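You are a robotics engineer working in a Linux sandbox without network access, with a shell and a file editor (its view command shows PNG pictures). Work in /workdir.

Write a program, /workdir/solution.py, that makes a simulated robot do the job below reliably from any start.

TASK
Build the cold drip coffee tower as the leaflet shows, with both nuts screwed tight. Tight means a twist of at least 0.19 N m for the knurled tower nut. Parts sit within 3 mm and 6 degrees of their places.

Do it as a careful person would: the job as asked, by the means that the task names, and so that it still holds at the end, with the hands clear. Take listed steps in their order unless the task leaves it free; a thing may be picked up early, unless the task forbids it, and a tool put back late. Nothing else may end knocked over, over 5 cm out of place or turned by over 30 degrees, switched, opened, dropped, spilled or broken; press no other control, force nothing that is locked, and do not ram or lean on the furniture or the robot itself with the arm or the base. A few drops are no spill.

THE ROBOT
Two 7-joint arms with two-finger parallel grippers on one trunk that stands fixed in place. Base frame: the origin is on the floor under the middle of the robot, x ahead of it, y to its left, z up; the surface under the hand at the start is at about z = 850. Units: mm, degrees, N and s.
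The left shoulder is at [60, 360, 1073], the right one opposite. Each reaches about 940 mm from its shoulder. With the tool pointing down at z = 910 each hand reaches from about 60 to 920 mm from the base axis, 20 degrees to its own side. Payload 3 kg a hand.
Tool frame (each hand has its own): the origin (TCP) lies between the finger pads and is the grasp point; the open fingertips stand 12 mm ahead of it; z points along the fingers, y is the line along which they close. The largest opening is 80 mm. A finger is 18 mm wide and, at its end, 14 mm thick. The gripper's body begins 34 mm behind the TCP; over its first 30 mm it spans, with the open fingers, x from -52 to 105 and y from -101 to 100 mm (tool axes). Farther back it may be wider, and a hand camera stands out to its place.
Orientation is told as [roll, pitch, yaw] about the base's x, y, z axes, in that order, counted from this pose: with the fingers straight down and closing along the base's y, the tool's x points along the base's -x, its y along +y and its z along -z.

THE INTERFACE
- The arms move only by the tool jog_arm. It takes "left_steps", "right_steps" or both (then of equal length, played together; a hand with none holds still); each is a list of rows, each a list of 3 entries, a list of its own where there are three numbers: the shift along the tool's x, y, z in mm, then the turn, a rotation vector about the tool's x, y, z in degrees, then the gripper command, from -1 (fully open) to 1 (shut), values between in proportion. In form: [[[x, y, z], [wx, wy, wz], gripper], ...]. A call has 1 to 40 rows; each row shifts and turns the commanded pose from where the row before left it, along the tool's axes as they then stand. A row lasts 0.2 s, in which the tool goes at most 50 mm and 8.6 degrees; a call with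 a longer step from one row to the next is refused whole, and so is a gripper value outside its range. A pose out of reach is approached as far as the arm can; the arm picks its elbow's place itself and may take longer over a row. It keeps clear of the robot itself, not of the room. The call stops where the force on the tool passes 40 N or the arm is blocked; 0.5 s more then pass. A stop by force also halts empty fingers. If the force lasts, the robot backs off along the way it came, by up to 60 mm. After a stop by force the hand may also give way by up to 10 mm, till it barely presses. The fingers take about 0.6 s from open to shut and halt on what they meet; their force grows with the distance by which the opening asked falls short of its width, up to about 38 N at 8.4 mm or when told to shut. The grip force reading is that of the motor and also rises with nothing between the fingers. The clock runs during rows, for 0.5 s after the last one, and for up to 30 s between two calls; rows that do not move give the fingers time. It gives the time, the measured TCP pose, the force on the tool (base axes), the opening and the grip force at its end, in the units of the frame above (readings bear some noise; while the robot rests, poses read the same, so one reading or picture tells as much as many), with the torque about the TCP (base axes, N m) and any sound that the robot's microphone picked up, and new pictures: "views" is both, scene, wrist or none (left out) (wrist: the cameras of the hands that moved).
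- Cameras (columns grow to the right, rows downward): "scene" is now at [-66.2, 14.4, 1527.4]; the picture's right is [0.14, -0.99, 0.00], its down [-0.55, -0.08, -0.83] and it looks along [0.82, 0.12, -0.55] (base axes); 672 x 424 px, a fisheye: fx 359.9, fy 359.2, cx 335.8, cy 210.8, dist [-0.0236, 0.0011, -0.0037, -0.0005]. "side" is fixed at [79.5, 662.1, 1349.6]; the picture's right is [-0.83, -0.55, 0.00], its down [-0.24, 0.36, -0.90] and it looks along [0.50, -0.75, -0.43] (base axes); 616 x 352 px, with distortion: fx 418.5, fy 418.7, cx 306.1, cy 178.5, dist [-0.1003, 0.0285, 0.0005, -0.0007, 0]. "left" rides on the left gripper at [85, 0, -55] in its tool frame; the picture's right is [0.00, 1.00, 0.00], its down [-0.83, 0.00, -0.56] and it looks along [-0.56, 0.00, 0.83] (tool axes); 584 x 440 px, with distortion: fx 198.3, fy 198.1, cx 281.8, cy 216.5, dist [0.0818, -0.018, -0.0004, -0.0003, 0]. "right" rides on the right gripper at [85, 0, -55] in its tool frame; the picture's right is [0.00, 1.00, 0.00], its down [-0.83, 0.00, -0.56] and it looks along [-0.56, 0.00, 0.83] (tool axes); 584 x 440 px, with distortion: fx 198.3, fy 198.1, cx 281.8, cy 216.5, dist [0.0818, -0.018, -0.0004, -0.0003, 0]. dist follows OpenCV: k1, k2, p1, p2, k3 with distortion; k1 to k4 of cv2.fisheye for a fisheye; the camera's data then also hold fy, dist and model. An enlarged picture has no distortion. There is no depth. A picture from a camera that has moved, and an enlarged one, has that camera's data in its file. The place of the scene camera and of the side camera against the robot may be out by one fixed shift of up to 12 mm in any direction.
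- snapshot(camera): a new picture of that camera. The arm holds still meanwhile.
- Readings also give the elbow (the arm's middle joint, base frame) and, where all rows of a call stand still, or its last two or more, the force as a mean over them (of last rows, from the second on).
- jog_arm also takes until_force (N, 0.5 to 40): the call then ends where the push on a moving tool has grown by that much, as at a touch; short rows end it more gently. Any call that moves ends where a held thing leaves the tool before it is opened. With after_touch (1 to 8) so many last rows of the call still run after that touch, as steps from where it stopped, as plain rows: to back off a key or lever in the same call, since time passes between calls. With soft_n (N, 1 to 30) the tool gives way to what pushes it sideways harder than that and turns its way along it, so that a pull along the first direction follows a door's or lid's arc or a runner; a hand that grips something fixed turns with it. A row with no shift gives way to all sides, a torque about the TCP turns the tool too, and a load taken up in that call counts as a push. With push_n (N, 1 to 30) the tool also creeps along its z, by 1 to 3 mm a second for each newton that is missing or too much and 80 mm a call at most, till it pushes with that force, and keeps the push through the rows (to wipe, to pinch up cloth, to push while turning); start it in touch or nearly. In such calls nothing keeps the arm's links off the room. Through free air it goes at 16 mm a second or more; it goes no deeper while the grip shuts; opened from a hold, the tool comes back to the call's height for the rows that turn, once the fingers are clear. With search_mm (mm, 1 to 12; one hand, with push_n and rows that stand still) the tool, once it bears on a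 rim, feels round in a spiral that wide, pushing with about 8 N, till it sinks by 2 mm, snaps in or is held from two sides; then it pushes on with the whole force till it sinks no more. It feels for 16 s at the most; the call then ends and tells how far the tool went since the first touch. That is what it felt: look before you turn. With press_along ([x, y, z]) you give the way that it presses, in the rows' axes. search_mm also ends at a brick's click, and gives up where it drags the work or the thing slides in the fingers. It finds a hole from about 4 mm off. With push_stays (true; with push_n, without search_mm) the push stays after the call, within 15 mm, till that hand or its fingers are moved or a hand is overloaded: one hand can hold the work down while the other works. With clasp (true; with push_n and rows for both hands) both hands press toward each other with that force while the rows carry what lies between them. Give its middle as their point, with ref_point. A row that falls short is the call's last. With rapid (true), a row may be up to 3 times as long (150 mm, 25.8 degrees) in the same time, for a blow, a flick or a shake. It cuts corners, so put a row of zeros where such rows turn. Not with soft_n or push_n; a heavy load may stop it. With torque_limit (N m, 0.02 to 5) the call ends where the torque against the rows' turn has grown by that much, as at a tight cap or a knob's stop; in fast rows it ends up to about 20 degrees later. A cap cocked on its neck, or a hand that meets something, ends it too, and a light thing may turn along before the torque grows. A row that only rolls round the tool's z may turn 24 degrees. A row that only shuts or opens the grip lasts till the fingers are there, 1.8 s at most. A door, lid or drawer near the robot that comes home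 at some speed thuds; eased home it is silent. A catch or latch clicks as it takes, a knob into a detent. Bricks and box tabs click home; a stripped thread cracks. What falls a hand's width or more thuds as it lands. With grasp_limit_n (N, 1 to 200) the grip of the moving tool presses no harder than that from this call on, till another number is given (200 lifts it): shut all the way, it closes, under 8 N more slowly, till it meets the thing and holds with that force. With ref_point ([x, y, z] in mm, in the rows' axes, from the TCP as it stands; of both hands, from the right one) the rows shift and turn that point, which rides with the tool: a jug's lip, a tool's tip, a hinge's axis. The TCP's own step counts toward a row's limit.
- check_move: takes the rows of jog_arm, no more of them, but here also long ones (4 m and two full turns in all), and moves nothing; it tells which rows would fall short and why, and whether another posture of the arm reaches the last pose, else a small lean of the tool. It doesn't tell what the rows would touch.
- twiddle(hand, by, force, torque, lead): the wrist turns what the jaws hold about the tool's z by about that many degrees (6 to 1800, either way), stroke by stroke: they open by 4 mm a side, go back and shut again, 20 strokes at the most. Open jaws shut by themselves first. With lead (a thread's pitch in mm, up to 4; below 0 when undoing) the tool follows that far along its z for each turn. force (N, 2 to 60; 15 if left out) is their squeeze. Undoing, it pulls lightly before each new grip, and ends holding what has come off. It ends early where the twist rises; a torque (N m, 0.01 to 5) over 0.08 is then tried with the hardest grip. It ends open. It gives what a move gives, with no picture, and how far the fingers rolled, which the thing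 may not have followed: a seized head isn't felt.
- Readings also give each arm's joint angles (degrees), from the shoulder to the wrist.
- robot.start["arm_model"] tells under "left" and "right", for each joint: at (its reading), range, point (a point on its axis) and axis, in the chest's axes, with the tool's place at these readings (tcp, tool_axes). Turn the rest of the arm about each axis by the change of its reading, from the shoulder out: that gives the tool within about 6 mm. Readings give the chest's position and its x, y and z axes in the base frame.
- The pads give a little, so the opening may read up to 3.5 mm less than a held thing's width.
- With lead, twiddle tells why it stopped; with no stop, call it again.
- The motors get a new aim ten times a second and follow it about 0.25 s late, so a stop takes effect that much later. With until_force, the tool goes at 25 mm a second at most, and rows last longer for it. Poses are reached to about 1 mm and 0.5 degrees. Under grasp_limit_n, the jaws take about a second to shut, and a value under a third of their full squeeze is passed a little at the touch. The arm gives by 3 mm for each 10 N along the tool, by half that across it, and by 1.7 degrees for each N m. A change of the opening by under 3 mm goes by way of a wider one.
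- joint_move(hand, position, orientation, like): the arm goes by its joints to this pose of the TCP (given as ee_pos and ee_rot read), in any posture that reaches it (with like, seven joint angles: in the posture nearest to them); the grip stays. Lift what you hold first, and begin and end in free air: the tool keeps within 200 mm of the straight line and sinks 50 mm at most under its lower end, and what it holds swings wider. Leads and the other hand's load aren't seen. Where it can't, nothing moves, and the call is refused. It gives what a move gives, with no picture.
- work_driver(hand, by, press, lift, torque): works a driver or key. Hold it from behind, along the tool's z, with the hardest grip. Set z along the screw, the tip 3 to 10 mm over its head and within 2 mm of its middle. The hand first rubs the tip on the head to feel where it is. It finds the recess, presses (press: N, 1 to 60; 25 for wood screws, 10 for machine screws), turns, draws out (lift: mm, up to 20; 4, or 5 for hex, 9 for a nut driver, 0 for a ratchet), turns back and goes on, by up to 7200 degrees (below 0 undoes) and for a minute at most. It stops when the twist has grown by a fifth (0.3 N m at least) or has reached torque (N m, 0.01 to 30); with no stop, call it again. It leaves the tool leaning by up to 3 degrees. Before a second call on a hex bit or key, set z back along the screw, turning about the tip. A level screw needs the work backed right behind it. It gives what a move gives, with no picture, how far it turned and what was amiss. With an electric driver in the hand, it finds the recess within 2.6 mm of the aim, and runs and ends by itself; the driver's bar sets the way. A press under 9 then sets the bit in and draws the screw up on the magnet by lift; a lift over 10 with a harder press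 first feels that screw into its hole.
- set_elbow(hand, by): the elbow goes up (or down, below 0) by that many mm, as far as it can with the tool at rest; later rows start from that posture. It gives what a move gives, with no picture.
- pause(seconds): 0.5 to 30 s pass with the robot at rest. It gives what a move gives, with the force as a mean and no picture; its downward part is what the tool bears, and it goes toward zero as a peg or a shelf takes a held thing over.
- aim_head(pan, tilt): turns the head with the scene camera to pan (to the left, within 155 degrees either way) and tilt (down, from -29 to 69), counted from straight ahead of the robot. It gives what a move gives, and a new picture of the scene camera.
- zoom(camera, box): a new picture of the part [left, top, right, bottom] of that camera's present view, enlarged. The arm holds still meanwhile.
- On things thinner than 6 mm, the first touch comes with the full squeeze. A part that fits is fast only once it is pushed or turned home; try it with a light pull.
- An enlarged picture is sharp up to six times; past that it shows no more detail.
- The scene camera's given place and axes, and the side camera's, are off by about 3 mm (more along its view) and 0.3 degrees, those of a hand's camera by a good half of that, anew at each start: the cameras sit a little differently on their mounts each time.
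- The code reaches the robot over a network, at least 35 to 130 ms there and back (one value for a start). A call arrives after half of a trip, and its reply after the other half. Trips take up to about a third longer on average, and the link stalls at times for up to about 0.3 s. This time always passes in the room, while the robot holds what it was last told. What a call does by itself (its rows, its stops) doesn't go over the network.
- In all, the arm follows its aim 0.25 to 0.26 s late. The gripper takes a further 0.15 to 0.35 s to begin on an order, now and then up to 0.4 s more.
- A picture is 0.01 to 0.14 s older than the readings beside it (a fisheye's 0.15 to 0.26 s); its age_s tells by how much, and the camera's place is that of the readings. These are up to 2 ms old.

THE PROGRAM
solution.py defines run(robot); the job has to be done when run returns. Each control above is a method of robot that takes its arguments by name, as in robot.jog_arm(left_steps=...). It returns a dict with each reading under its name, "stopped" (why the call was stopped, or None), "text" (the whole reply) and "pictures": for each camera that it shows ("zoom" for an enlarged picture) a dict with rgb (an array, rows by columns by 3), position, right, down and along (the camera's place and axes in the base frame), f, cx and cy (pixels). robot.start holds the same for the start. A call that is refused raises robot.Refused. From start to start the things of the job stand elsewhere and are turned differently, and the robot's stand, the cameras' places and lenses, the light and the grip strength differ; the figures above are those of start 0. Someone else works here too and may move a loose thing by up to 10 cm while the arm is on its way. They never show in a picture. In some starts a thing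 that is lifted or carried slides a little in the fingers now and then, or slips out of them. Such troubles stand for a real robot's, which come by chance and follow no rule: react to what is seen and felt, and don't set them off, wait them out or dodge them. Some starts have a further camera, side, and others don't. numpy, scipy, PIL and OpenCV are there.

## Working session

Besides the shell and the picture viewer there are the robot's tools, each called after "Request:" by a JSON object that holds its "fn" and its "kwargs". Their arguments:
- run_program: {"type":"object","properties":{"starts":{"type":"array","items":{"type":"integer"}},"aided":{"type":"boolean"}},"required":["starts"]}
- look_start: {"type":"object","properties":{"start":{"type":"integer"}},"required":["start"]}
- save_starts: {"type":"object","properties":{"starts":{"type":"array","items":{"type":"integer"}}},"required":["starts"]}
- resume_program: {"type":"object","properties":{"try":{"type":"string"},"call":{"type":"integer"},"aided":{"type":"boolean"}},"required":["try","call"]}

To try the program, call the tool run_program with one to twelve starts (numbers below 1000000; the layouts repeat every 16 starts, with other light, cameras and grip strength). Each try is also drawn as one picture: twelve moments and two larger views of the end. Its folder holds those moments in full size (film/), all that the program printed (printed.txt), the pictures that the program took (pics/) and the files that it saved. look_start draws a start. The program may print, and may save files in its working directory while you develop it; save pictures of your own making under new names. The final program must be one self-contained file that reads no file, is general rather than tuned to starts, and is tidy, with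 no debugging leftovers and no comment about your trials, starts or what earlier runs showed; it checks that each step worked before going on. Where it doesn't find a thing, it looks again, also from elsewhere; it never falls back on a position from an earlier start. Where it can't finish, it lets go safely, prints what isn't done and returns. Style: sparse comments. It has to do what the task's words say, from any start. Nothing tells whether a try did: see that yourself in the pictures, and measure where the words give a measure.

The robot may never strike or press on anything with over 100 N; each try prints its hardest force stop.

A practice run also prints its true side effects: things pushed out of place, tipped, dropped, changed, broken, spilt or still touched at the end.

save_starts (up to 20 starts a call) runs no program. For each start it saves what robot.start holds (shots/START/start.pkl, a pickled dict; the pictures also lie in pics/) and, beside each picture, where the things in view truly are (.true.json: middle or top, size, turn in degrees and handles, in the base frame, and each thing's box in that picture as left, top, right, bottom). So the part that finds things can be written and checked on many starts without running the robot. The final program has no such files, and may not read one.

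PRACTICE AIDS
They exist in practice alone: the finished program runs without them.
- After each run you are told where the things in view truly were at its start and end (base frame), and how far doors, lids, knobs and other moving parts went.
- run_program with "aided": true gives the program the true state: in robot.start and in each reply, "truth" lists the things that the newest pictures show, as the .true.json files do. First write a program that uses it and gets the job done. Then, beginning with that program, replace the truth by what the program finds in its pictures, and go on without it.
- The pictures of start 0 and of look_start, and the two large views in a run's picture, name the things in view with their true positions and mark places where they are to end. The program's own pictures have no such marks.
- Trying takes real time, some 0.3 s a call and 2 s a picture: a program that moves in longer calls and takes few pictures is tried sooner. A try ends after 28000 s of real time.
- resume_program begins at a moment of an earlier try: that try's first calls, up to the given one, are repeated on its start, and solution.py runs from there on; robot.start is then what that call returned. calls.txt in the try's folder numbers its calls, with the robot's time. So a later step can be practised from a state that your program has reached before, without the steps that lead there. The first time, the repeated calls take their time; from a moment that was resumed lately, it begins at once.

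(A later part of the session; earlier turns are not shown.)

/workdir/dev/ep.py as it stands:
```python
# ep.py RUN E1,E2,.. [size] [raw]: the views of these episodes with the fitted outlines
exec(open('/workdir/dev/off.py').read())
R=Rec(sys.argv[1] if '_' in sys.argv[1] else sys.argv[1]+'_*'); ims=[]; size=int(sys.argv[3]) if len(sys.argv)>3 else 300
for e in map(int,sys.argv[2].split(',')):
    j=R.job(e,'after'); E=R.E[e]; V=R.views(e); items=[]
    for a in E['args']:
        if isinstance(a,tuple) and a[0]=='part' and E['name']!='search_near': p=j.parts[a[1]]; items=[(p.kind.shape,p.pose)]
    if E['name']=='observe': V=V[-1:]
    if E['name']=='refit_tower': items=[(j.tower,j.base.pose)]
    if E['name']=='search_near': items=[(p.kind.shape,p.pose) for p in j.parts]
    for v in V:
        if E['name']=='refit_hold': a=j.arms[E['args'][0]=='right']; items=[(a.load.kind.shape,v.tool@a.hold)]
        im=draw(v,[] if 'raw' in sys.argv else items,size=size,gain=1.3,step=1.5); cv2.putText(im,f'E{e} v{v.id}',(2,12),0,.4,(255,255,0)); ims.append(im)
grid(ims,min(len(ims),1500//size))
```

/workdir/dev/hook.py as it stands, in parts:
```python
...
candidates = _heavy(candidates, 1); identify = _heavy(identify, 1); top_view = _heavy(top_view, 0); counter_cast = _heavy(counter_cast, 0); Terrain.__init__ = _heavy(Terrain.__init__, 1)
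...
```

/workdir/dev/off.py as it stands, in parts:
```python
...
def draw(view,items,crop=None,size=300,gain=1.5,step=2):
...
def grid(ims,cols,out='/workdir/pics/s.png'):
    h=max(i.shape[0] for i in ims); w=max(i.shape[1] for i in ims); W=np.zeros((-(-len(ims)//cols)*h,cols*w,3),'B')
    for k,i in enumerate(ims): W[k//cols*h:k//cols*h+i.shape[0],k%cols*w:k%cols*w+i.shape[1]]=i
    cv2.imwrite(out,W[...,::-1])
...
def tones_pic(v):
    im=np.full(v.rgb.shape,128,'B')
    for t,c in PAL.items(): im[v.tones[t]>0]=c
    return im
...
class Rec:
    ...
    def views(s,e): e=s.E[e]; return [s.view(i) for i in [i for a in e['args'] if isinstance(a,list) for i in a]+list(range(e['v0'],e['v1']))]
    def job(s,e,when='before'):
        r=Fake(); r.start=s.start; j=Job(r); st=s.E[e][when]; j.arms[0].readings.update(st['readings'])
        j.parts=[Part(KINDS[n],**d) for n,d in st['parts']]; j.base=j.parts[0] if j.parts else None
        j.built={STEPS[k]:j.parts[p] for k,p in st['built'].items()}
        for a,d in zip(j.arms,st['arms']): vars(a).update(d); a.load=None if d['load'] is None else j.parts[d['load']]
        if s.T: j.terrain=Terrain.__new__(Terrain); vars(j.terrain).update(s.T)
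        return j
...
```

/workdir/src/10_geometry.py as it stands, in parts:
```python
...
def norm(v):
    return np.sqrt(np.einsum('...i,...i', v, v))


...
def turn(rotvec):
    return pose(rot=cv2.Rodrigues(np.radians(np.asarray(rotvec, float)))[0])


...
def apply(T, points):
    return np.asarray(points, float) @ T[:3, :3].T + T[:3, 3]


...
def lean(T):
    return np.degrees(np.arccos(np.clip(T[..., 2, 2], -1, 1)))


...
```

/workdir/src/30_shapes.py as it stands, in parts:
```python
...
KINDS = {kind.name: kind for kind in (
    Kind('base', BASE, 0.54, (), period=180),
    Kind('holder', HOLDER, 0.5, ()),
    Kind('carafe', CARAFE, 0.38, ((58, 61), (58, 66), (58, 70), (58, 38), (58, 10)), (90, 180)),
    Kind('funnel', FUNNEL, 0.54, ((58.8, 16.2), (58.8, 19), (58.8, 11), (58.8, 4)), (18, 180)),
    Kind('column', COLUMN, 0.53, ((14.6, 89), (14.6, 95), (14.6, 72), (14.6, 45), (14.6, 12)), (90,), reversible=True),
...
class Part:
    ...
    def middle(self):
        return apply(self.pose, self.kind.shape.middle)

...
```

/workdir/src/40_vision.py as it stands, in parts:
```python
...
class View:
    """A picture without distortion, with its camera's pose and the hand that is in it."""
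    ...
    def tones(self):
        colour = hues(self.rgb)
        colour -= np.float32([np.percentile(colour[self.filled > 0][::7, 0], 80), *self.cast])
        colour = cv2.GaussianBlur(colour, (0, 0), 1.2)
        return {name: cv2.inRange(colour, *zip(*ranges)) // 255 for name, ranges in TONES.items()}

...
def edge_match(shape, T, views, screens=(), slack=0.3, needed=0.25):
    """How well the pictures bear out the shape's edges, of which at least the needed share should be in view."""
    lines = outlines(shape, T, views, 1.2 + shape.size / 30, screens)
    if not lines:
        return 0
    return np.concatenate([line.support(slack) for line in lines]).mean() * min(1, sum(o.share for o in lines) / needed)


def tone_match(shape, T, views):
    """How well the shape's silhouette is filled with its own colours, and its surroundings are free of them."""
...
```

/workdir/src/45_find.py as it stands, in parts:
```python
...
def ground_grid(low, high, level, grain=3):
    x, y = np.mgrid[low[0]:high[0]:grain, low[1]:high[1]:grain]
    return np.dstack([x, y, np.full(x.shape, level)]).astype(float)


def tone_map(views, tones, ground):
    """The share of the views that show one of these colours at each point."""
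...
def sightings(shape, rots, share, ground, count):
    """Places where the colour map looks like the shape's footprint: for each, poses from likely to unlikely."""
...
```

```bash
cd /workdir; python3 dev/ep.py 029_start8 120 500 raw; python3 - <<'E'
exec(open('/workdir/dev/off.py').read())
R=Rec('029_start8')
for e in range(118,125): print(e,R.E[e]['name'],R.E[e]['v0'],R.E[e]['v1'])
for e in (120,121,122):
  for w in ('before','after'):
    j=R.job(e,w); print(e,w,[(p.middle.round(),round(lean(p.pose))) for p in j.parts if p.kind.name=='filter'])
print([t for t in R.views(120)[0].truth if 'filter' in t['name']])
E
```

```text
118 observe 120 121
119 recover 121 124
120 search_near 121 124
121 search_all 124 159
122 survey 124 140
123 survey 140 156
124 search_near 156 159
120 before [(array([ 689., -142., 1008.]), 93)]
120 after []
121 before []
121 after []
122 before []
122 after []
[{'name': 'filter disc', 'centre': [641.0, -169.0, 871.0], 'size': [42.0, 42.0, 49.0], 'yaw': 174.0, 'tilt': 108, 'foot_top_z': [840.0, 903.0]}]
```

View /workdir/pics/s.png

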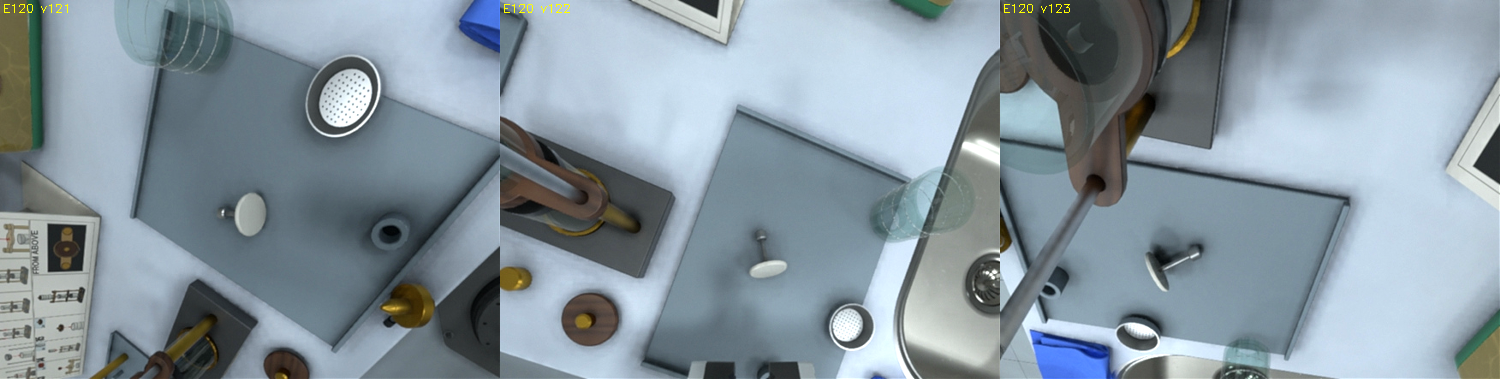

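```bash
cd /workdir; cat src/40_vision.py | sed -n 1,254p
```

```text
# ---------------------------------------------------------------- pictures

# Ranges of lightness, warmth and greenness (log units, against the counter).
TONES = {'black': ((-4, -0.6), (-0.06, 0.2), (-0.09, 0.11)), 'steel': ((-1.25, 0.5), (0.035, 0.17), (-0.04, 0.06)),
         'cream': ((-0.4, 0.8), (0.09, 0.25), (0, 0.1)), 'glass': ((-1, 0.2), (-0.22, 0.08), (0.085, 0.3)),
         'walnut': ((-2.2, -0.4), (0.28, 0.85), (-0.2, 0.03)), 'beech': ((-0.9, 0.4), (0.45, 0.88), (0.09, 0.3)),
         'brass': ((-3, 0.6), (0.7, 4), (0.33, 3)), 'red': ((-2.2, 0.1), (0.7, 2), (-1.2, -0.25)),
         'tray': ((-1.4, -0.05), (-0.13, -0.025), (0.02, 0.085)), 'shade': ((-4, -0.85), (-0.7, -0.09), (-0.2, 0.4)),
         'name plate': ((-4, 1), (0.45, 4), (-1, 3)),
         'counter': ((-0.8, 0.6), (-0.06, 0.045), (-0.035, 0.04)), 'sink': ((-1.3, -0.22), (0.05, 0.3), (-0.02, 0.12))}


def hues(rgb):
    r, g, b = np.moveaxis(np.log(cv2.GaussianBlur(rgb.astype('f'), (0, 0), 0.8) + 4), -1, 0)
    return np.dstack([(r + g + b) / 3, r - b, 2 * g - r - b])


def sample(image, uv):
    """The image at the pixels uv (..., 2); zero outside."""
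    flat = np.zeros((-(-uv[..., 0].size // 1024) * 1024 or 1024, 2), 'f')
    flat[:uv[..., 0].size] = uv.reshape(-1, 2)
    values = cv2.remap(image, flat.reshape(-1, 1024, 2), None, cv2.INTER_LINEAR)
    return values.reshape(len(flat), *image.shape[2:])[:uv[..., 0].size].reshape(uv.shape[:-1] + image.shape[2:])


class View:
    """A picture without distortion, with its camera's pose and the hand that is in it."""

    def __init__(self, rgb, camera, f, centre, tool, width, cast):
        self.rgb, self.camera, self.f, self.centre = rgb, camera, f, np.array(centre)
        self.tool, self.width, self.cast = tool, width, cast
        self.cache = {}

    @property
    def eye(self):
        return self.camera[:3, 3]

    def project(self, points):
        p = (points - self.eye) @ self.camera[:3, :3]
        return p[..., :2] / np.maximum(p[..., 2:], 1) * self.f + self.centre

    def scale(self, point):
        """Pixels per mm there."""
        return self.f / max((point - self.eye) @ self.camera[:3, 2], 20)

    def sees(self, points):
        """Which points are in the picture and not behind the hand."""
        shown = sample(self.filled, self.project(points)) > 0
        eye = apply(inv(self.tool), self.eye)
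        rays = apply(inv(self.tool), points[shown]) - eye + 1e-9
        free = np.ones(len(rays), bool)
        for low, high in hand_boxes(self.width)[:7]:
            a, b = (low - eye) / rays, (high - eye) / rays
            enter, leave = np.minimum(a, b).max(1), np.maximum(a, b).min(1)
            free &= (enter > leave) | (enter > 0.995) | (leave < 0)
        shown[shown] = free
        return shown

    @cached_property
    def filled(self):
        return cv2.erode(cv2.dilate(self.rgb.any(2).astype('B'), np.ones((5, 5))), np.ones((11, 11)), borderValue=0)

    @cached_property
    def tones(self):
        colour = hues(self.rgb)
        colour -= np.float32([np.percentile(colour[self.filled > 0][::7, 0], 80), *self.cast])
        colour = cv2.GaussianBlur(colour, (0, 0), 1.2)
        return {name: cv2.inRange(colour, *zip(*ranges)) // 255 for name, ranges in TONES.items()}

    @cached_property
    def edges(self):
        """Edge strength (0 to 1 whatever the contrast) times the cosine and sine of twice the edge's angle."""
        r, g, b = np.moveaxis(self.rgb.astype('f') / 100, -1, 0)
        xx = yy = xy = 0
        for channel, blur in (((r + g + b) / 3, 0.8), (0.8 * (r - b), 1.1), (0.8 * (2 * g - r - b), 1.3)):
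            dy, dx = np.gradient(cv2.GaussianBlur(channel, (0, 0), blur))
            xx, yy, xy = xx + dx * dx, yy + dy * dy, xy + dx * dy
        slope = np.sqrt(xx + yy)
        ridge = np.maximum(slope - 0.7 * cv2.GaussianBlur(slope, (0, 0), 2.5), 0)
        grain = np.percentile(slope[self.filled > 0][::7], 30)
        strength = self.filled * ridge / (cv2.dilate(ridge, np.ones((5, 5))) + 1.2 * grain + 1e-3)
        return (np.dstack([xx - yy, 2 * xy]) * (strength / (xx + yy + 1e-12))[..., None]).astype('f')

    def soft_edges(self, pixels):
        """The edges, blurred by that much, in thousandths."""
        level = int(np.clip(round(2 * np.log2(pixels)), 0, 8))
        if level not in self.cache:
            blur = 2 ** (level / 2)
            self.cache[level] = (1000 * blur * cv2.GaussianBlur(self.edges, (0, 0), blur)).astype(np.int16)
        return self.cache[level]


# ---------------------------------------------------------------- fitting shapes to pictures

FIXED = 0.01


def nudged(T, frame, twist):
    """T shifted and turned by the twist, about the frame's origin and along its axes."""
    return frame @ pose(twist[:3]) @ turn(twist[3:]) @ inv(frame) @ T


class Outline:
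    """A shape's edges as one view should show them."""

    def __init__(self, shape, T, view, step, screens=()):
        points, tangents = shape.edges(apply(inv(T), view.eye), step)
        points, tangents = apply(T, points), tangents @ T[:3, :3].T
        shown = view.sees(points)
        for other, at in screens:
            shown &= ~other.hides(apply(inv(at), points), apply(inv(at), view.eye))
        self.view, self.points, self.share = view, points[shown], shown.mean()
        self.uv = view.project(self.points)
        self.normals = unit(view.project(self.points + 0.1 * tangents[shown]) - self.uv)[:, ::-1] * (1, -1)
        nx, ny = self.normals.T
        self.doubled = np.column_stack([nx * nx - ny * ny, 2 * nx * ny]).astype('f')
        self.scale = view.scale(self.points.mean(0)) if shown.any() else 1

    def flow(self, frame):
        """Pixels moved (points by 2 by 6) per mm and degree of a twist."""
        axes = frame[:3, :3].T
        moves = np.concatenate([np.broadcast_to(axes, (len(self.points), 3, 3)),
                                np.radians(np.cross(axes, self.points[:, None] - frame[:3, 3]))], 1)
        return 10 * (self.view.project(self.points[:, None] + 0.1 * moves) - self.uv[:, None]).transpose(0, 2, 1)

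    def evidence(self, offsets):
        field = sample(self.view.edges, self.uv[:, None] + offsets[:, None] * self.normals[:, None])
        strength = norm(field) + 1e-6
        return strength * np.maximum((field * self.doubled[:, None]).sum(-1) / strength, 0) ** 4

    def support(self, slack=0.3):
        return self.evidence(np.linspace(-1, 1, 5) * (0.7 + slack * self.scale)).max(1, initial=0)


def outlines(shape, T, views, step, screens=()):
    middle = apply(T, shape.middle)
    near = [v for v in views if (np.abs(v.project(middle) - np.divide(v.rgb.shape[1::-1], 2))
                                 < np.divide(v.rgb.shape[1::-1], 2) + 1.5 * shape.size * v.scale(middle)).all()]
    return [o for o in (Outline(shape, T, v, step, screens) for v in near) if len(o.points) > 12]


def pull(lines, flows, reach, spread, offset):
    """The step of the unknowns that draws the outlines onto the edges within reach (mm)."""
    terms = []
    for line, flow in zip(lines, flows):
        width = max(reach * line.scale, 0.9)
        offsets = np.linspace(-3, 3, int(np.clip(6 * width, 11, 61))) * width
        terms.append((np.einsum('nk,nkj->nj', line.normals, flow), offsets, line.evidence(offsets) ** 2, width))
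    stiffness = np.diag(1 / np.square(spread))
    step = np.zeros(len(spread))
    for _ in range(5):
        A, b = stiffness.copy(), -stiffness @ offset
        for J, offsets, evidence, width in terms:
            weight = evidence * np.exp(-0.5 * ((offsets - (J @ step)[:, None]) / width) ** 2)
            target = weight @ offsets / (weight.sum(1) + 1e-9)
            trust = weight.max(1) / (weight.max(1) + 0.1) / (4 * width ** 2)
            A += (J.T * trust) @ J
            b += (J.T * trust) @ target
        step = np.linalg.solve(A, b)
    return step


def polish(shape, T, views, spread, frame=None, screens=(), reaches=(1.5, 0.8, 0.4, 0.2)):
    """The pose near T that fits best; spread is how far (mm and degrees along the frame's axes) T may be out."""
    frame = pose(apply(T, shape.middle)) if frame is None else frame
    twist = np.zeros(6)
    for reach in reaches:
        lines = outlines(shape, nudged(T, frame, twist), views, 1.2 + shape.size / 30, screens)
        twist += pull(lines, [line.flow(frame) for line in lines], reach, spread, twist)
    return nudged(T, frame, twist)


def seek(shape, T, views, spread, frame=None, screens=(), blurs=(2.5, 1.5, 0.8), tries=600):
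    """A wider search by ever closer random trials. Gives the pose and a rough measure of its fit."""
    frame = pose(apply(T, shape.middle)) if frame is None else frame
    random, twist, scatter, best = np.random.default_rng(0), np.zeros(6), np.array(spread, float), 0
    for blur in blurs:
        lines = outlines(shape, nudged(T, frame, twist), views, 3 + shape.size / 15, screens)
        if not lines:
            return T, 0
        flows = [line.flow(frame).reshape(-1, 6).T.astype('f') for line in lines]
        steps = np.zeros((1, 6))
        for _ in range(2):
            steps = np.vstack([steps, steps[random.integers(len(steps), size=tries // 2)]
                               + random.normal(size=(tries // 2, 6)) * scatter])
            fits = sum(sample(line.view.soft_edges(blur * line.scale),
                              line.uv.astype('f') + (steps.astype('f') @ flow).reshape(len(steps), -1, 2))
                       .reshape(len(steps), -1) @ line.doubled.ravel() for line, flow in zip(lines, flows))
            fits = fits / 1000 / sum(len(line.points) for line in lines)
            order = np.argsort(0.003 * (((twist + steps) / spread) ** 2).sum(1) - fits)[:6]
            steps, best, scatter = steps[order], fits[order[0]], 0.62 * scatter
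        twist += steps[0]
    return nudged(T, frame, twist), best


def edge_match(shape, T, views, screens=(), slack=0.3, needed=0.25):
    """How well the pictures bear out the shape's edges, of which at least the needed share should be in view."""
    lines = outlines(shape, T, views, 1.2 + shape.size / 30, screens)
    if not lines:
        return 0
    return np.concatenate([line.support(slack) for line in lines]).mean() * min(1, sum(o.share for o in lines) / needed)


def tone_match(shape, T, views):
    """How well the shape's silhouette is filled with its own colours, and its surroundings are free of them."""
    middle, skin, grain = apply(T, shape.middle), apply(T, shape.skin), (shape.size + 9) / 24
    canvas = (np.dstack(np.mgrid[:49, :49]) - 24) * grain
    brush = cv2.getStructuringElement(cv2.MORPH_ELLIPSE, (2 * int(1 + 4 / grain) + 1,) * 2)
    inside, around = [np.zeros(20)], [np.zeros(20)]
    for view in views:
        along = unit(middle - view.eye)
        across = np.linalg.svd(along[None])[2][1:]
        rays = skin - view.eye
        dots = rays @ across.T * norm(middle - view.eye) / np.maximum(rays @ along, 1)[:, None] / grain + 24.5
        mask = np.zeros((49, 49), 'B')
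        mask[tuple(np.clip(dots, 0, 48).astype(int).T)] = 1
        wide = cv2.dilate(mask, brush)
        mask, points = cv2.erode(wide, brush), middle + canvas @ across
        shown, own = view.sees(points), np.max([sample(view.tones[t], view.project(points)) for t in shape.tones], 0)
        inside.append(own[shown & (mask > 0)])
        around.append(own[shown & (wide > cv2.dilate(mask, np.ones((3, 3))))])
    return np.concatenate(inside).mean() * (1 - np.concatenate(around).mean())


def top_view(views, level):
    """Pictures taken from one place, joined into one that looks straight down."""
    eye, grain = views[0].eye, 0.9
    low, high = np.array([230, eye[1] - 520]), np.array([1130, eye[1] + 520])
    x, y = np.mgrid[high[0]:low[0]:-grain, high[1]:low[1]:-grain]
    ground, joined = np.dstack([x, y, np.full_like(x, level)]), np.zeros(x.shape + (3,), 'f')
    for view in sorted(views, key=lambda v: v.f):
        uv = view.project(ground).astype('f')
        inside = cv2.remap(view.filled, uv, None, cv2.INTER_NEAREST) > 0
        tile = cv2.remap(view.rgb.astype('f'), uv, None, cv2.INTER_LINEAR) + 0.01
        shared = inside & (joined[..., 1] > 0)
        gain = np.median(joined[shared] / tile[shared]) if shared.sum() > 200 else 1
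        joined[inside] = gain * tile[inside]
    camera = pose(eye, np.column_stack([-Y, -X, -Z]))
    return View(np.ceil(joined.clip(0, 255)).astype('B'), camera, (eye[2] - level) / grain, (high - eye[:2])[::-1] / grain, views[0].tool,
                views[0].width, views[0].cast)


def counter_cast(views):
    """Warmth and greenness of the counter: the commonest colour among the light pixels."""
    pixels = []
    for view in views:
        colour = cv2.blur(hues(view.rgb), (5, 5))[view.filled > 0][::11]
        pixels.append(colour[colour[:, 0] > np.percentile(colour[:, 0], 55), 1:])
    pixels = np.vstack(pixels)
    counts = np.histogram2d(*pixels.T, bins=120, range=[(-0.6, 0.6)] * 2)[0]
    cast = np.array(np.unravel_index(cv2.GaussianBlur(counts, (0, 0), 1.5).argmax(), counts.shape)) / 100 - 0.595
    return np.median(pixels[norm(pixels - cast) < 0.04], 0)
```

```bash
cd /workdir; cat > /tmp/a.py <<'E'
exec(open('/workdir/dev/off.py').read())
R=Rec('029_start8'); j=R.job(120); V=R.views(120); K=KINDS['filter']
point=np.r_[689,-142,j.terrain.level]; g=ground_grid(point-190,point+190,point[2])
ims=[]
for leans in ((0,),K.leans,range(15,180,15)):
    c=candidates(K,V,g,3,(),leans)
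    for s,T in sorted(c,key=lambda x:-x[0])[:4]: print(leans,round(s,2),apply(T,K.shape.middle),round(lean(T)),round(edge_match(K.shape,T,V),2),round(tone_match(K.shape,T,V),2))
    print()
    if leans==K.leans:
        T=min(c,key=lambda x:norm(apply(x[1],K.shape.middle)-(641,-169,871)))[1]
        ims+=[draw(v,[(K.shape,T)],(np.array([641,-169,871.]),60)) for v in V]
for v in V:
    w=View(tones_pic(v),v.camera,v.f,v.centre,v.tool,80,(0,0)) if hasattr(v,'centre') else None
    import copy; w=copy.copy(v); w.rgb=tones_pic(v); ims.append(draw(w,[],(np.array([641,-169,871.]),60),gain=1))
grid(ims,3)
E
python3 /tmp/a.py
```

```text
(0,) 0.41 [ 596.04 -295.14  873.66] 0 0.33 0.39
(0,) 0.22 [859.41 -37.3  881.96] 0 0.16 0.49
(0,) 0.16 [649.29 -39.68 881.63] 0 0.12 0.48

(109,) 0.49 [ 596.51 -298.85  857.4 ] 133 0.35 0.51
(109,) 0.23 [643.5  -30.6  866.83] 115 0.2 0.33
(109,) 0.21 [872.31 -42.04 865.32] 116 0.15 0.48

range(15, 180, 15) 0.5 [ 591.06 -298.34  864.31] 147 0.34 0.54
range(15, 180, 15) 0.47 [ 598.12 -298.64  858.87] 132 0.33 0.5
range(15, 180, 15) 0.47 [ 594.87 -299.94  867.36] 139 0.32 0.53
range(15, 180, 15) 0.46 [ 595.71 -297.47  863.87] 149 0.31 0.54
```

View /workdir/pics/s.png

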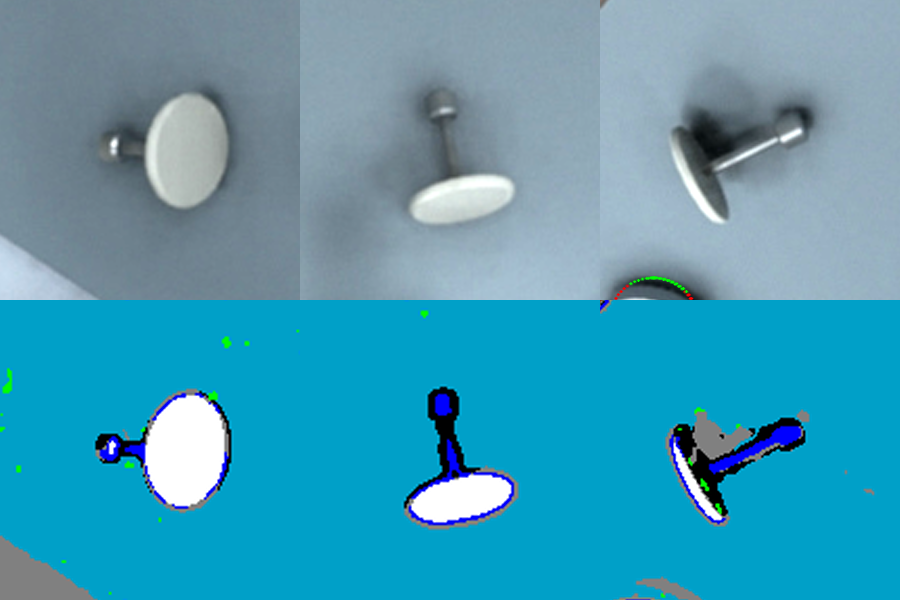

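```bash
cd /workdir; cat > /tmp/a.py <<'E'
exec(open('/workdir/dev/off.py').read())
R=Rec('029_start8'); j=R.job(120); K=KINDS['filter']; shape=K.shape
for e,point in ((120,np.r_[689,-142,j.terrain.level]),):
    V=R.views(e); g=ground_grid(point-190,point+190,point[2])
    rots=[turn(s*Z)@turn(109*Y) for s in range(0,345,20)]
    heights = apply(rots[0], shape.solids[0][0].skin)[:, 2] - apply(rots[0], shape.skin)[:, 2].min()
    for h in (np.percentile(heights,70),np.percentile(heights,50)):
        share=tone_map(V,shape.tones[:2],g+(4+h)*Z)
        print(h,[apply(x[0],shape.middle)[:2].round() for x in sightings(shape,rots,share,g+4*Z,20)])
    t=time.time()
    for s,T in candidates(K,V,g,8,(),K.leans): print(round(s,2),apply(T,K.shape.middle),round(lean(T)),round(edge_match(K.shape,T,V),2),round(tone_match(K.shape,T,V),2))
    print(time.time()-t)
E
python3 /tmp/a.py
```

```text
28.94065909795098 [array([ 601., -296.]), array([856., -41.]), array([634., -44.]), array([649., -23.]), array([658., -47.]), array([838.,   7.]), array([817., -14.]), array([ 643., -170.]), array([ 604., -185.]), array([577.,  43.]), array([874., -65.]), array([580., -23.]), array([604., -44.]), array([ 664., -332.]), array([553.,  46.]), array([ 682., -311.])]
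21.01551073238941 [array([ 601., -302.]), array([649., -23.]), array([847., -20.]), array([862., -41.]), array([634., -44.]), array([661., -50.]), array([841.,  13.]), array([607., -41.]), array([ 640., -167.]), array([598., -20.]), array([574.,  43.]), array([571., -26.]), array([ 604., -188.]), array([553.,  46.]), array([595.,  46.]), array([556.,  13.])]
0.49 [ 596.51 -298.85  857.4 ] 133 0.35 0.51
0.21 [872.31 -42.04 865.32] 116 0.15 0.48
0.23 [643.5  -30.6  866.83] 115 0.2 0.33
0.25 [642.09 -32.85 871.45] 115 0.23 0.3
0.16 [653.27 -41.14 861.71] 89 0.14 0.33
0.19 [841.88 -11.54 872.91] 117 0.14 0.41
0.23 [817.41  -6.28 862.4 ] 117 0.21 0.31
0.67 [ 641.8  -168.88  872.75] 107 0.41 0.67
1.5617620944976807
```

```bash
cd /workdir; cat dev/ins.py; cat dev/ed.py; cat dev/t12.py; cat dev/t13.py | head -30; W=230 dev/lg 029_start5 | sed -n 18,90p
```

```text
import re,sys,glob,collections
R=collections.defaultdict(list)
for d in sorted(sum((glob.glob(f'/workdir/runs/{a}_start*') for a in sys.argv[1:]),[])):
    cur=None
    for l in open(d+'/log.txt'):
        if '> insert' in l: cur=re.search(r"'step', (\d+), '([^']*)'",l).groups(); n=0; fz=0; fl=0
        elif cur and ' . pause' in l: n+=1
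        elif cur and ' . joint' in l:
            f=eval(re.search(r'F (\[[^]]*\])',l)[1]); fz=max(fz,f[2]); fl=max(fl,abs(f[0]),abs(f[1]))
        elif cur and ('< insert' in l or '! insert' in l): R[int(cur[0]),cur[1]].append((f'*{n}*' if n>1 else '')+f'{fz:.0f}/{fl:.0f}'); cur=None
for k in sorted(R): print(k,*R[k])
def sub(path,*pairs):
    import glob
    p=glob.glob('/workdir/src/'+path+'*')[0] if path[0].isdigit() else '/workdir/'+path; s=open(p).read()
    for a,b in zip(pairs[::2],pairs[1::2]):
        if isinstance(a,tuple):
            assert s.count(a[0])==1,(s.count(a[0]),a[0]); i=s.index(a[0]); k=s.index(a[1],i+1) if a[1] else len(s); s=s[:i]+b+s[k:]
        else:
            assert s.count(a)==1,(s.count(a),a); s=s.replace(a,b)
    open(p,'w').write(s)
# planner on random layouts: t12.py first last
exec(open('/workdir/dev/off.py').read())
cv2.setNumThreads(1)
N=[0]
def swing(a,T,q): setq(a,q); N[0]+=1
Arm.swing=swing; Job.search_near=lambda *a:None
def jog(a,T): setq(a,a.chain.solve(a.joints[None],T[None],30)[0][0])
C=[0]; _bg=Planner.best_grip
def bg(*a): r=_bg(*a); C[0]=min(C[0],r[0]); return r
Planner.best_grip=bg
def layout(seed):
    rg=np.random.default_rng(seed); s=LAY[seed%13]
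    r=Fake(); r.start=pickle.load(open(f'/workdir/shots/{s}/start.pkl','rb')); J=Job(r)
    P,B,G=pickle.load(open(f'/workdir/data/w{s}.pkl','rb')); J.terrain=Terrain.__new__(Terrain); vars(J.terrain).update(G); L=J.terrain.level
    fixed=[Part(KINDS[n],T) for n,T in P if n in('column','dark shelf','pale shelf')]; ref=next(p for p in fixed if p.kind.name=='dark shelf').middle
    def gap(p,others): return cKDTree(np.vstack([o.skin for o in others])[:,:2]).query(p.skin[:,:2])[0].min()
    while True:
        J.base=Part(KINDS['base'],shift(ref[0]+rg.uniform(-140,75),ref[1]-rg.uniform(180,280),L)@turn(rg.uniform(0,360)*Z),np.eye(4))
        if gap(J.base,fixed)>45 and 470<J.base.pose[0,3]<720: break
    J.parts=[J.base]+fixed; bd=J.terrain.backdrop; bd=bd[bd[:,2]<L+40]
    for n in ('carafe','funnel','grounds glass','filter','spreader','tank','lid','valve','nut','nut','bung'):
        while True:
            T=shift(ref[0]+rg.uniform(-200,225),rg.uniform(ref[1]-630,ref[1]+(200 if n in('nut','bung') else -90)),L)
            if n=='valve': T=shift(ref[0]+rg.uniform(-200,20),ref[1]-rg.uniform(300,580),L)
            T[2,3]+=min(J.terrain.heights[tuple(J.terrain.cells(T[None,:3,3])[0])],8); new=[]
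            if n=='valve':
                tilt=rg.choice([0,0,0,53,53,131]); T=T@turn(rg.uniform(0,360)*Z)
                if tilt: T=resting(VALVE,turn(rg.uniform(0,360)*Z)@turn(tilt*Y)@turn(rg.uniform(150,390)*Z),T[:3,3])
                else: new=[Part(KINDS['holder'],T)]; T=shift(z=.5)@T
            p=Part(KINDS[n],T)
            if gap(p,J.parts)>25 and norm(bd[:,:2]-T[:2,3]).min()>17+25+p.kind.shape.radius and T[0,3]>300 and T[1,3]>-440 and (J.terrain.even(p.skin) if seed>=100 else not J.terrain.other[tuple(J.terrain.cells(p.skin).T)].any()): break
        J.parts+=[p]+new
    for a in J.arms: setq(a,a.home_joints)
    return J
def play(J):
    o=[]; B=J.base.pose
    for st in STEPS:
      J.detours=0; J.tried=[]
      for k in range(8):
        try:
            a=next((a for a in J.arms if a.load),None)
            if not a:
                C[0]=np.inf; ven=None; g=J.choose_grip(st); a=g.arm; p=g.part; J.take_over(a); pl=J.planner(); N[0]=0
                T=p.pose@g.grasp; ven=a,T; pl.travel(a,T@shift(z=-80),g.joints); jog(a,T); jog(a,shift(z=pl.lift(p))@T)
                a.load,a.hold=p,inv(g.grasp); a.readings[a.side+'_width']=g.width
            pl=J.planner(daring=5); f=pl.best_release(a,g.width,J.targets(st,p)); ven=None
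            if not f: raise Trouble('no release')
            tg,tool,q=f
            if tg.pose is None:
                b=J.arms[a is J.arms[0]]; J.detours+=1; tool,q,g=J.planner(True).meeting(a,b,J.targets(st,p)); J.planner().travel(a,tool,q); p.pose=tool@a.hold
                J.planner().travel(b,p.pose@g.grasp@shift(z=-80),g.joints); jog(b,p.pose@g.grasp); b.load,b.hold,a.load=p,inv(g.grasp),None; b.readings[b.side+'_width']=g.width
                jog(a,tool@shift(z=-80)); J.park(a); o.append(f'{a.side[0]}{180-lean(T):.0f}c{C[0]:.0f}HAND'); continue
            ven=a,tool
            pl.travel(a,shift(z=pl.entry(tg))@tool,q); p.pose=tool@a.hold; a.load=None
            if C[0]>22 or tg.tilt is not None: o.append(f"{p.kind.name[:3]}:{a.side[0]}{180-lean(T):.0f}/{180-lean(tool):.0f}c{C[0]:.0f}"+(f'REST{tg.tilt}' if tg.tilt is not None else ''))
            if tg.tilt is None and st.name=='nut':
                p.pose=tg.pose; ven=None; g=J.planner(True).turning_grip(p)
                if lean(g.grasp)<179: o.append(f'(turn{180-lean(g.grasp):.0f})')
            if tg.tilt is None: p.seat=inv(B)@p.pose; break
            J.detours+=1
        except Trouble as e:
            o.append(f'{st.name[:3]}:({str(e)[-18:]})')
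            if ven: J.tried.append(ven)
            else: k=9; break
      else: k=9
      if k==9:
            p=next(p for p in J.loose if p.kind.name==st.name); o.append(f'FAIL{p.middle[:2].round()}'); p.pose=J.seats(st)[0].pose; p.seat=inv(B)@p.pose
            for a in J.arms: a.load=None; setq(a,a.home_joints)
    return o
if len(sys.argv)>1 and sys.argv[0].endswith('t12.py'):
  for seed in eval(sys.argv[1]):
    t0=time.time(); J=layout(seed); o=play(J); print(seed,f'{time.time()-t0:.0f}s',J.base.pose[:2,3].round(),*o,flush=True)
# planner on real layouts with the step's part moved: t13.py half
exec(open('/workdir/dev/t12.py').read())
RUNS={0:'027_start64',1:'028_start97',2:'027_start66',3:'028_start99',4:'028_start100',5:'027_start53',6:'028_start102',7:'028_start103',8:'028_start104',9:'028_start105',10:'028_start106',11:'028_start107',12:'027_start60',13:'028_start109',14:'027_start62',15:'027_start63'}
class Lite(Rec):
    def __init__(s,run): d=f'/workdir/runs/{run}'; s.E,s.T=pickle.load(open(d+'/episodes.pkl','rb')); s.start=pickle.load(open(d+'/start.pkl','rb'))
@cache
def rec(l): return Lite(RUNS[l])
def state(l,k):
    R=rec(l); J=R.job(next(i for i,e in enumerate(R.E) if e['name']=='choose_grip')); B=J.base.pose
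    for st in STEPS[:k]:
        p=min((p for p in J.loose if p.kind.name==st.name),key=lambda p:p.middle[0]); p.pose=J.seats(st)[0].pose; p.seat=inv(B)@p.pose; J.built[st]=p
    for a in J.arms: setq(a,a.home_joints)
    return J
def moved(l,k,n):
    rg=np.random.default_rng([l,k,n]); J=state(l,k); p=max((p for p in J.loose if p.kind.name==STEPS[k].name),key=lambda p:p.middle[0]); L=J.terrain.level
    if p.middle[2]<L: return J,None
    others=cKDTree(np.vstack([o.skin for o in J.parts if o is not p])[:,:2]); bd=J.terrain.backdrop; was=p.pose
    for _ in range(30):
        a=rg.uniform(0,360); d=rg.uniform(45,100)*apply(turn(a*Z),X); at=np.r_[(was[:3,3]+d)[:2],L]; at[2]+=np.clip(J.terrain.heights[tuple(J.terrain.cells(at[None])[0])],0,8)
        p.pose=resting(p.kind.shape,pose(rot=was[:3,:3]),at)
        if p.kind.name in('grounds glass','tank','filter','carafe') and rg.random()<.4: p.pose=resting(p.kind.shape,turn(a*Z)@turn(p.kind.leans[0]*Y),at)
        if others.query(p.skin[:,:2])[0].min()>12 and J.terrain.even(p.skin) and cKDTree(bd[:,:3]).query(p.skin)[0].min()>27 and J.terrain.from_sink(p.skin).min()>0: return J,p
    return J,None
if sys.argv[0].endswith('t13.py'):
  tot=0
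  for l in range(int(sys.argv[1]),16,2):
    for k,st in enumerate(STEPS):
        if st.name in('column','dark shelf','pale shelf'): continue
        for n in range(int(sys.argv[2])):
            try: J,p=moved(l,k,n)
 128 174.1 < inspect False [0.4 0.6 90.7] lean 0.0 yaw 0.0 TE [100.4 100.6 -84.6] tilt 169 yaw 22.0
 128 174.1 < search_tower 
 128 174.1 > fit_in E29 ('step' 1 'funnel')
 128 174.1 < choose_grip right part [592.6 -10. 877.9] lean 171.6 yaw 179.3 grasp [-1.5 -0.8 1.5] lean 35.0 yaw 29.1 tool [594.2 -10.6 876.4] lean 144.8 yaw 156.2 q [16. 36. 6. 87. 28. 76. 37.]
 130 205.2 < observe True d[2.57 3.93 -27.37] r[172.86 -1.21 7.14] [595.2 -6. 850.6] lean 0.0 yaw 179.6 TE [-0.2 0. 5.4] tilt 169 yaw 22.0
 131 207.3 > fit_in E34 ('step' 1 'funnel')
 131 207.3 < choose_grip left part [595.2 -6. 850.6] lean 0.0 yaw 179.6 grasp [0. 0. 22.] lean 180.0 yaw -105.0 tool [595.2 -6. 872.6] lean 180.0 yaw 74.6 q [-19. 46. 66. 100. -46. 66. -44.]
 137 216.6 < observe True d[0.39 3.17 0.11] r[9.28 0.77 -0.] [595.6 -2.9 850.7] lean 9.3 yaw 179.7 TE [-0.7 -1.8 5.4] tilt 169 yaw 22.0
 138 218.2 > fit_in E39 ('step' 1 'funnel')
 138 218.2 < choose_grip left part [595.6 -2.9 850.7] lean 9.3 yaw 179.7 grasp [-0.1 -0.5 22.] lean 170.0 yaw -104.8 tool [596. -5.9 872.4] lean 176.6 yaw 75.1 q [-18. 48. 66. 97. -44. 69. -46.]
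 140 220.7 < observe True d[-0.17 -0.39 0.] r[0.2 -0.19 -0.03] [595.4 -3.3 850.7] lean 9.5 yaw 179.6 TE [-0.5 -1.4 5.4] tilt 169 yaw 22.0
 142 223.9 < observe True d[-0.25 -4.12 19.93] r[-178.33 1.26 1.16] [595.1 -7.4 870.6] lean 168.9 yaw 179.5 TE [-0.1 -0.2 1.2] tilt 169 yaw 22.0
 143 225.9 > fit_in E45 ('step' 1 'funnel')
 143 225.9 < choose_grip left part [595.1 -7.4 870.6] lean 168.9 yaw 179.5 grasp [-0.2 0.5 1.] lean 10.0 yaw 114.5 tool [595.4 -6.7 869.7] lean 175.3 yaw 65.5 q [-15. 49. 64. 94. -44. 72. -55.]
 145 228.2 < observe True d[-0.05 3.71 -21.61] r[178.97 -1.22 -1.4] [595.1 -3.7 849.] lean 10.1 yaw 179.7 TE [-0.2 -0.9 7.1] tilt 169 yaw 22.0
 146 230.1 > fit_in E50 ('step' 1 'funnel')
 146 230.1 < choose_grip left part [595.1 -3.7 849.] lean 10.1 yaw 179.7 grasp [-0.1 -0.5 22.] lean 170.0 yaw -105.5 tool [595.5 -7. 870.7] lean 176.5 yaw 74.4 q [-17. 49. 65. 96. -44. 70. -46.]
 148 232.3 < observe True d[-0.04 0.01 -0.01] r[-0.33 -0.19 0.05] [595.1 -3.6 849.] lean 9.8 yaw 179.7 TE [-0.1 -1. 7.1] tilt 169 yaw 22.0
 150 235.6 < observe True d[0.34 -3.17 22.18] r[-178.43 0.79 1.08] [595.4 -6.8 871.2] lean 168.6 yaw 179.8 TE [-0.4 -0.8 0.7] tilt 169 yaw 22.0
 151 237.6 > fit_in E56 ('step' 1 'funnel')
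 151 237.6 < choose_grip left part [595.4 -6.8 871.2] lean 168.6 yaw 179.8 grasp [-0.2 0.5 1.] lean 10.0 yaw 114.5 tool [595.6 -6.1 870.2] lean 175.2 yaw 65.6 q [-15. 49. 64. 94. -44. 72. -55.]
 153 239.8 < observe True d[-0.45 3.09 -21.6] r[178.76 -0.51 -1.36] [594.9 -3.7 849.6] lean 10.1 yaw 179.9 TE [-0. -0.9 6.5] tilt 169 yaw 22.0
 154 241.6 > fit_in E61 ('step' 1 'funnel')
 154 241.6 < choose_grip left part [594.9 -3.7 849.6] lean 10.1 yaw 179.9 grasp [-0.1 -0.5 22.] lean 170.0 yaw -105.5 tool [595.4 -7.1 871.3] lean 176.5 yaw 74.6 q [-17. 49. 65. 96. -44. 70. -46.]
 156 244.1 < observe True d[0.19 0.23 -0.01] r[-0.31 -0.23 0.07] [595.1 -3.5 849.6] lean 9.8 yaw 180.0 TE [-0.2 -1.1 6.5] tilt 169 yaw 22.0
 158 247.4 < observe True d[0.04 0.14 0.03] r[0.64 -0.09 -0.13] [595.2 -3.4 849.6] lean 10.5 yaw 179.8 TE [-0.2 -1.2 6.5] tilt 169 yaw 22.0
 165 261.0 < refit_hold d[-19.51 0.16 5.48] r[-0.18 2.16 -0.1] TE [-0.2 20.9 8.4] tilt 179 yaw 41.0
 168 265.6 < refit_hold d[-0.2 0.08 0.12] r[0.05 -0.12 -0.04] TE [-20.8 -0.6 7.5] tilt 179 yaw 132.0
 169 265.6 < refit_tower True d[0.09 0.12 -0.25] r[-0.01 -0. 0.13] [494. -106.1 849.6] lean 0.0 yaw -88.9
 173 274.4 < refit_hold d[0.02 0.08 -0.04] r[-0.11 0.05 -0.01] TE [-20.1 -0.6 7.5] tilt 179 yaw 132.0
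 173 274.4 < refit_tower True d[0.1 -0.2 0.25] r[0.01 -0.04 0.05] [494.1 -106.2 849.9] lean 0.0 yaw -88.8
 185 286.3 < refit_tower True d[0.04 -0.1 -0.02] r[0.02 -0.01 0.] [494.1 -106.3 849.8] lean 0.0 yaw -88.8
 185 286.3 < inspect False [0.5 0.1 90.5] lean 0.2 yaw 14.9 TE [-100.2 -10.1 -84.3] tilt 16 yaw 39.0
 191 298.5 < inspect False [0.5 0.1 90.5] lean 0.2 yaw 14.9 TE [-100.2 -10.1 -84.3] tilt 16 yaw 39.0
 191 298.5 > fit_in E77 ('step' 1 'funnel')
 191 298.5 < choose_grip right part [494.2 -106.9 940.3] lean 0.2 yaw -74.0 grasp [0. 0. 19.2] lean 180.0 yaw -45.0 tool [494.2 -106.9 959.5] lean 179.8 yaw -119.0 q [30. -6. 0. 130. 0. 55. -31.]
 196 306.4 < observe False d[0. 0. 0.] r[0. 0. -0.] [494.2 -106.9 940.3] lean 0.2 yaw -74.0 TE [-100.2 -10.1 -84.3] tilt 16 yaw 39.0
 206 321.2 < search_near 
 247 357.0 < search_all 
 247 357.0 > fit_in E86 ('step' 1 'funnel')
 247 357.0 < choose_grip left part [392.2 -118. 857.3] lean 16.6 yaw -0.9 grasp [-2.2 -1.2 17.9] lean 125.0 yaw 28.2 tool [394.9 -117.1 875.2] lean 141.6 yaw 26.9 q [41. 23. 31. 113. -54. 69. -50.]
 251 396.0 < observe True d[-0.37 -0.26 -0.02] r[0.67 -0.29 -0.1] [391.9 -118.3 857.3] lean 16.1 yaw -0.8 TE [0.1 0.5 -1.] tilt 16 yaw 39.0
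 253 399.9 < observe True d[0.05 0.18 -0.66] r[0.34 -0.2 -0.05] [391.9 -118.1 856.6] lean 15.8 yaw -0.8 TE [0. 0.3 -0.3] tilt 16 yaw 39.0
 259 410.8 < refit_hold d[0.04 0.03 -0.08] r[-0.01 0.02 -0.] TE [0.2 -0.1 -0.6] tilt 1 yaw 9.0
 260 410.8 < refit_tower False d[0. 0. 0.] r[-0. 0. -0.] [494.1 -106.3 849.8] lean 0.0 yaw -88.8
 273 434.8 < refit_hold d[0.23 -0.01 0.14] r[0.02 0.16 0.01] TE [0.5 -0.5 -0.5] tilt 1 yaw 9.0
 273 434.8 < refit_tower True d[-0.35 0.29 0.35] r[0. -0.01 -0.08] [494.2 -106.1 848.6] lean 0.0 yaw -89.1
 285 446.2 < refit_tower False d[0. 0. 0.] r[-0. -0. 0.] [494.2 -106.1 848.6] lean 0.0 yaw -89.1
 285 446.2 < inspect True [0.3 -0.1 90.3] lean 0.0 yaw -0.0 TE [0.9 -0.6 0.] tilt 0 yaw 9.0
 285 446.2 > fit_in E101 ('step' 2 'column')
 285 446.2 < choose_grip right part [589. 41.4 858.2] lean 0.1 yaw -0.0 grasp [1.3 -2.2 96.5] lean 120.0 yaw -60.0 tool [590.4 39.2 954.7] lean 120.0 yaw -60.1 q [8. 33. 11. 92. 53. 80. -124.]
 290 464.0 < observe True d[0.38 0.09 -0.24] r[0.03 -0.04 -0.] [589.4 41.5 857.9] lean 0.0 yaw -0.0 TE [-0.4 0.5 0.1] tilt 0 yaw -90.0
 292 467.9 < observe True d[0.13 -0.22 0.1] r[-0.03 -0.02 -0.] [589.5 41.2 858.] lean 0.0 yaw -0.0 TE [-0.5 0.7 -0.] tilt 0 yaw -90.0
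 298 482.6 ! fit_in Trouble('TEST DROP column 68')
 305 488.7 < search_near 
 305 488.7 > fit_in E108 ('step' 2 'column')
 305 488.7 < choose_grip right part [589.1 90.8 858.] lean 0.0 yaw -0.0 grasp [1.3 -2.2 96.5] lean 120.0 yaw -60.0 tool [590.4 88.6 954.5] lean 120.0 yaw -60.1 q [12. 36. 12. 88. 54. 77. -121.]
 309 507.5 < observe True d[0.28 0.75 0.5] r[0.04 -0.01 -0.] [589.4 91.5 858.5] lean 0.0 yaw -0.0 TE [-0.4 0.5 -0.5] tilt 0 yaw -92.0
 311 510.8 < observe True d[0.19 -0.2 -0.13] r[-0.02 0.01 -0.01] [589.5 91.3 858.4] lean 0.0 yaw -0.0 TE [-0.5 0.7 -0.4] tilt 0 yaw -92.0
 317 520.8 < refit_hold d[1.35 -0.05 -0.16] r[-0.01 0.6 0.01] TE [-0.5 0.9 -0.7] tilt 1 yaw -94.0
 318 520.8 < refit_tower True d[-0.1 0.49 0.22] r[0.01 -0. -0.07] [494.1 -105.7 848.8] lean 0.0 yaw -89.2
 323 523.9 < refit_hold d[0.39 0.1 -0.89] r[-0.09 0.51 0.04] TE [-0.4 0.3 -0.8] tilt 0 yaw -94.0
 323 523.9 < refit_tower True d[-0.04 0.17 0.11] r[0. 0. -0.06] [494. -105.5 849.] lean 0.0 yaw -89.2
 349 548.0 < refit_tower True d[0.01 0.14 0.04] r[0.01 -0.01 -0.28] [494. -105.3 849.] lean 0.0 yaw -89.5
 349 548.0 < inspect True [62.4 -0.1 24.1] lean 0.0 yaw -0.0 TE [-0.5 -0.2 1.] tilt 0 yaw -94.0
 349 548.0 > fit_in E122 ('step' 3 'column')
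 349 548.0 < choose_grip right part [589.1 140.7 858.] lean 0.0 yaw -0.0 grasp [1.3 -2.2 96.5] lean 120.0 yaw -60.0 tool [590.5 138.5 954.5] lean 120.0 yaw -60.1 q [15. 40. 13. 82. 54. 75. -118.]
 351 557.4 < observe True d[0.44 0.2 -0.1] r[0.02 -0.03 -0.] [589.6 140.9 857.9] lean 0.0 yaw -0.0 TE [-0.6 0.1 0.1] tilt 0 yaw -90.0
 353 560.5 < observe True d[-0.01 -0.18 0.14] r[0. 0.03 0.] [589.6 140.8 858.] lean 0.0 yaw -0.0 TE [-0.6 0.3 -0.] tilt 0 yaw -90.0
 360 572.4 ! fit_in Trouble('TEST DROP column 79')
 368 582.2 < search_near 
 368 582.2 > fit_in E129 ('step' 3 'column')
 368 582.2 < choose_grip left part [618.2 -21.5 864.2] lean 89.4 yaw 112.3 grasp [-9.4 0. 90.5] lean 120.0 yaw 179.9 tool [595.7 66. 874.5] lean 150.6 yaw -75.6 q [47. 13. -24. 127. 56. 34. 83.]
```

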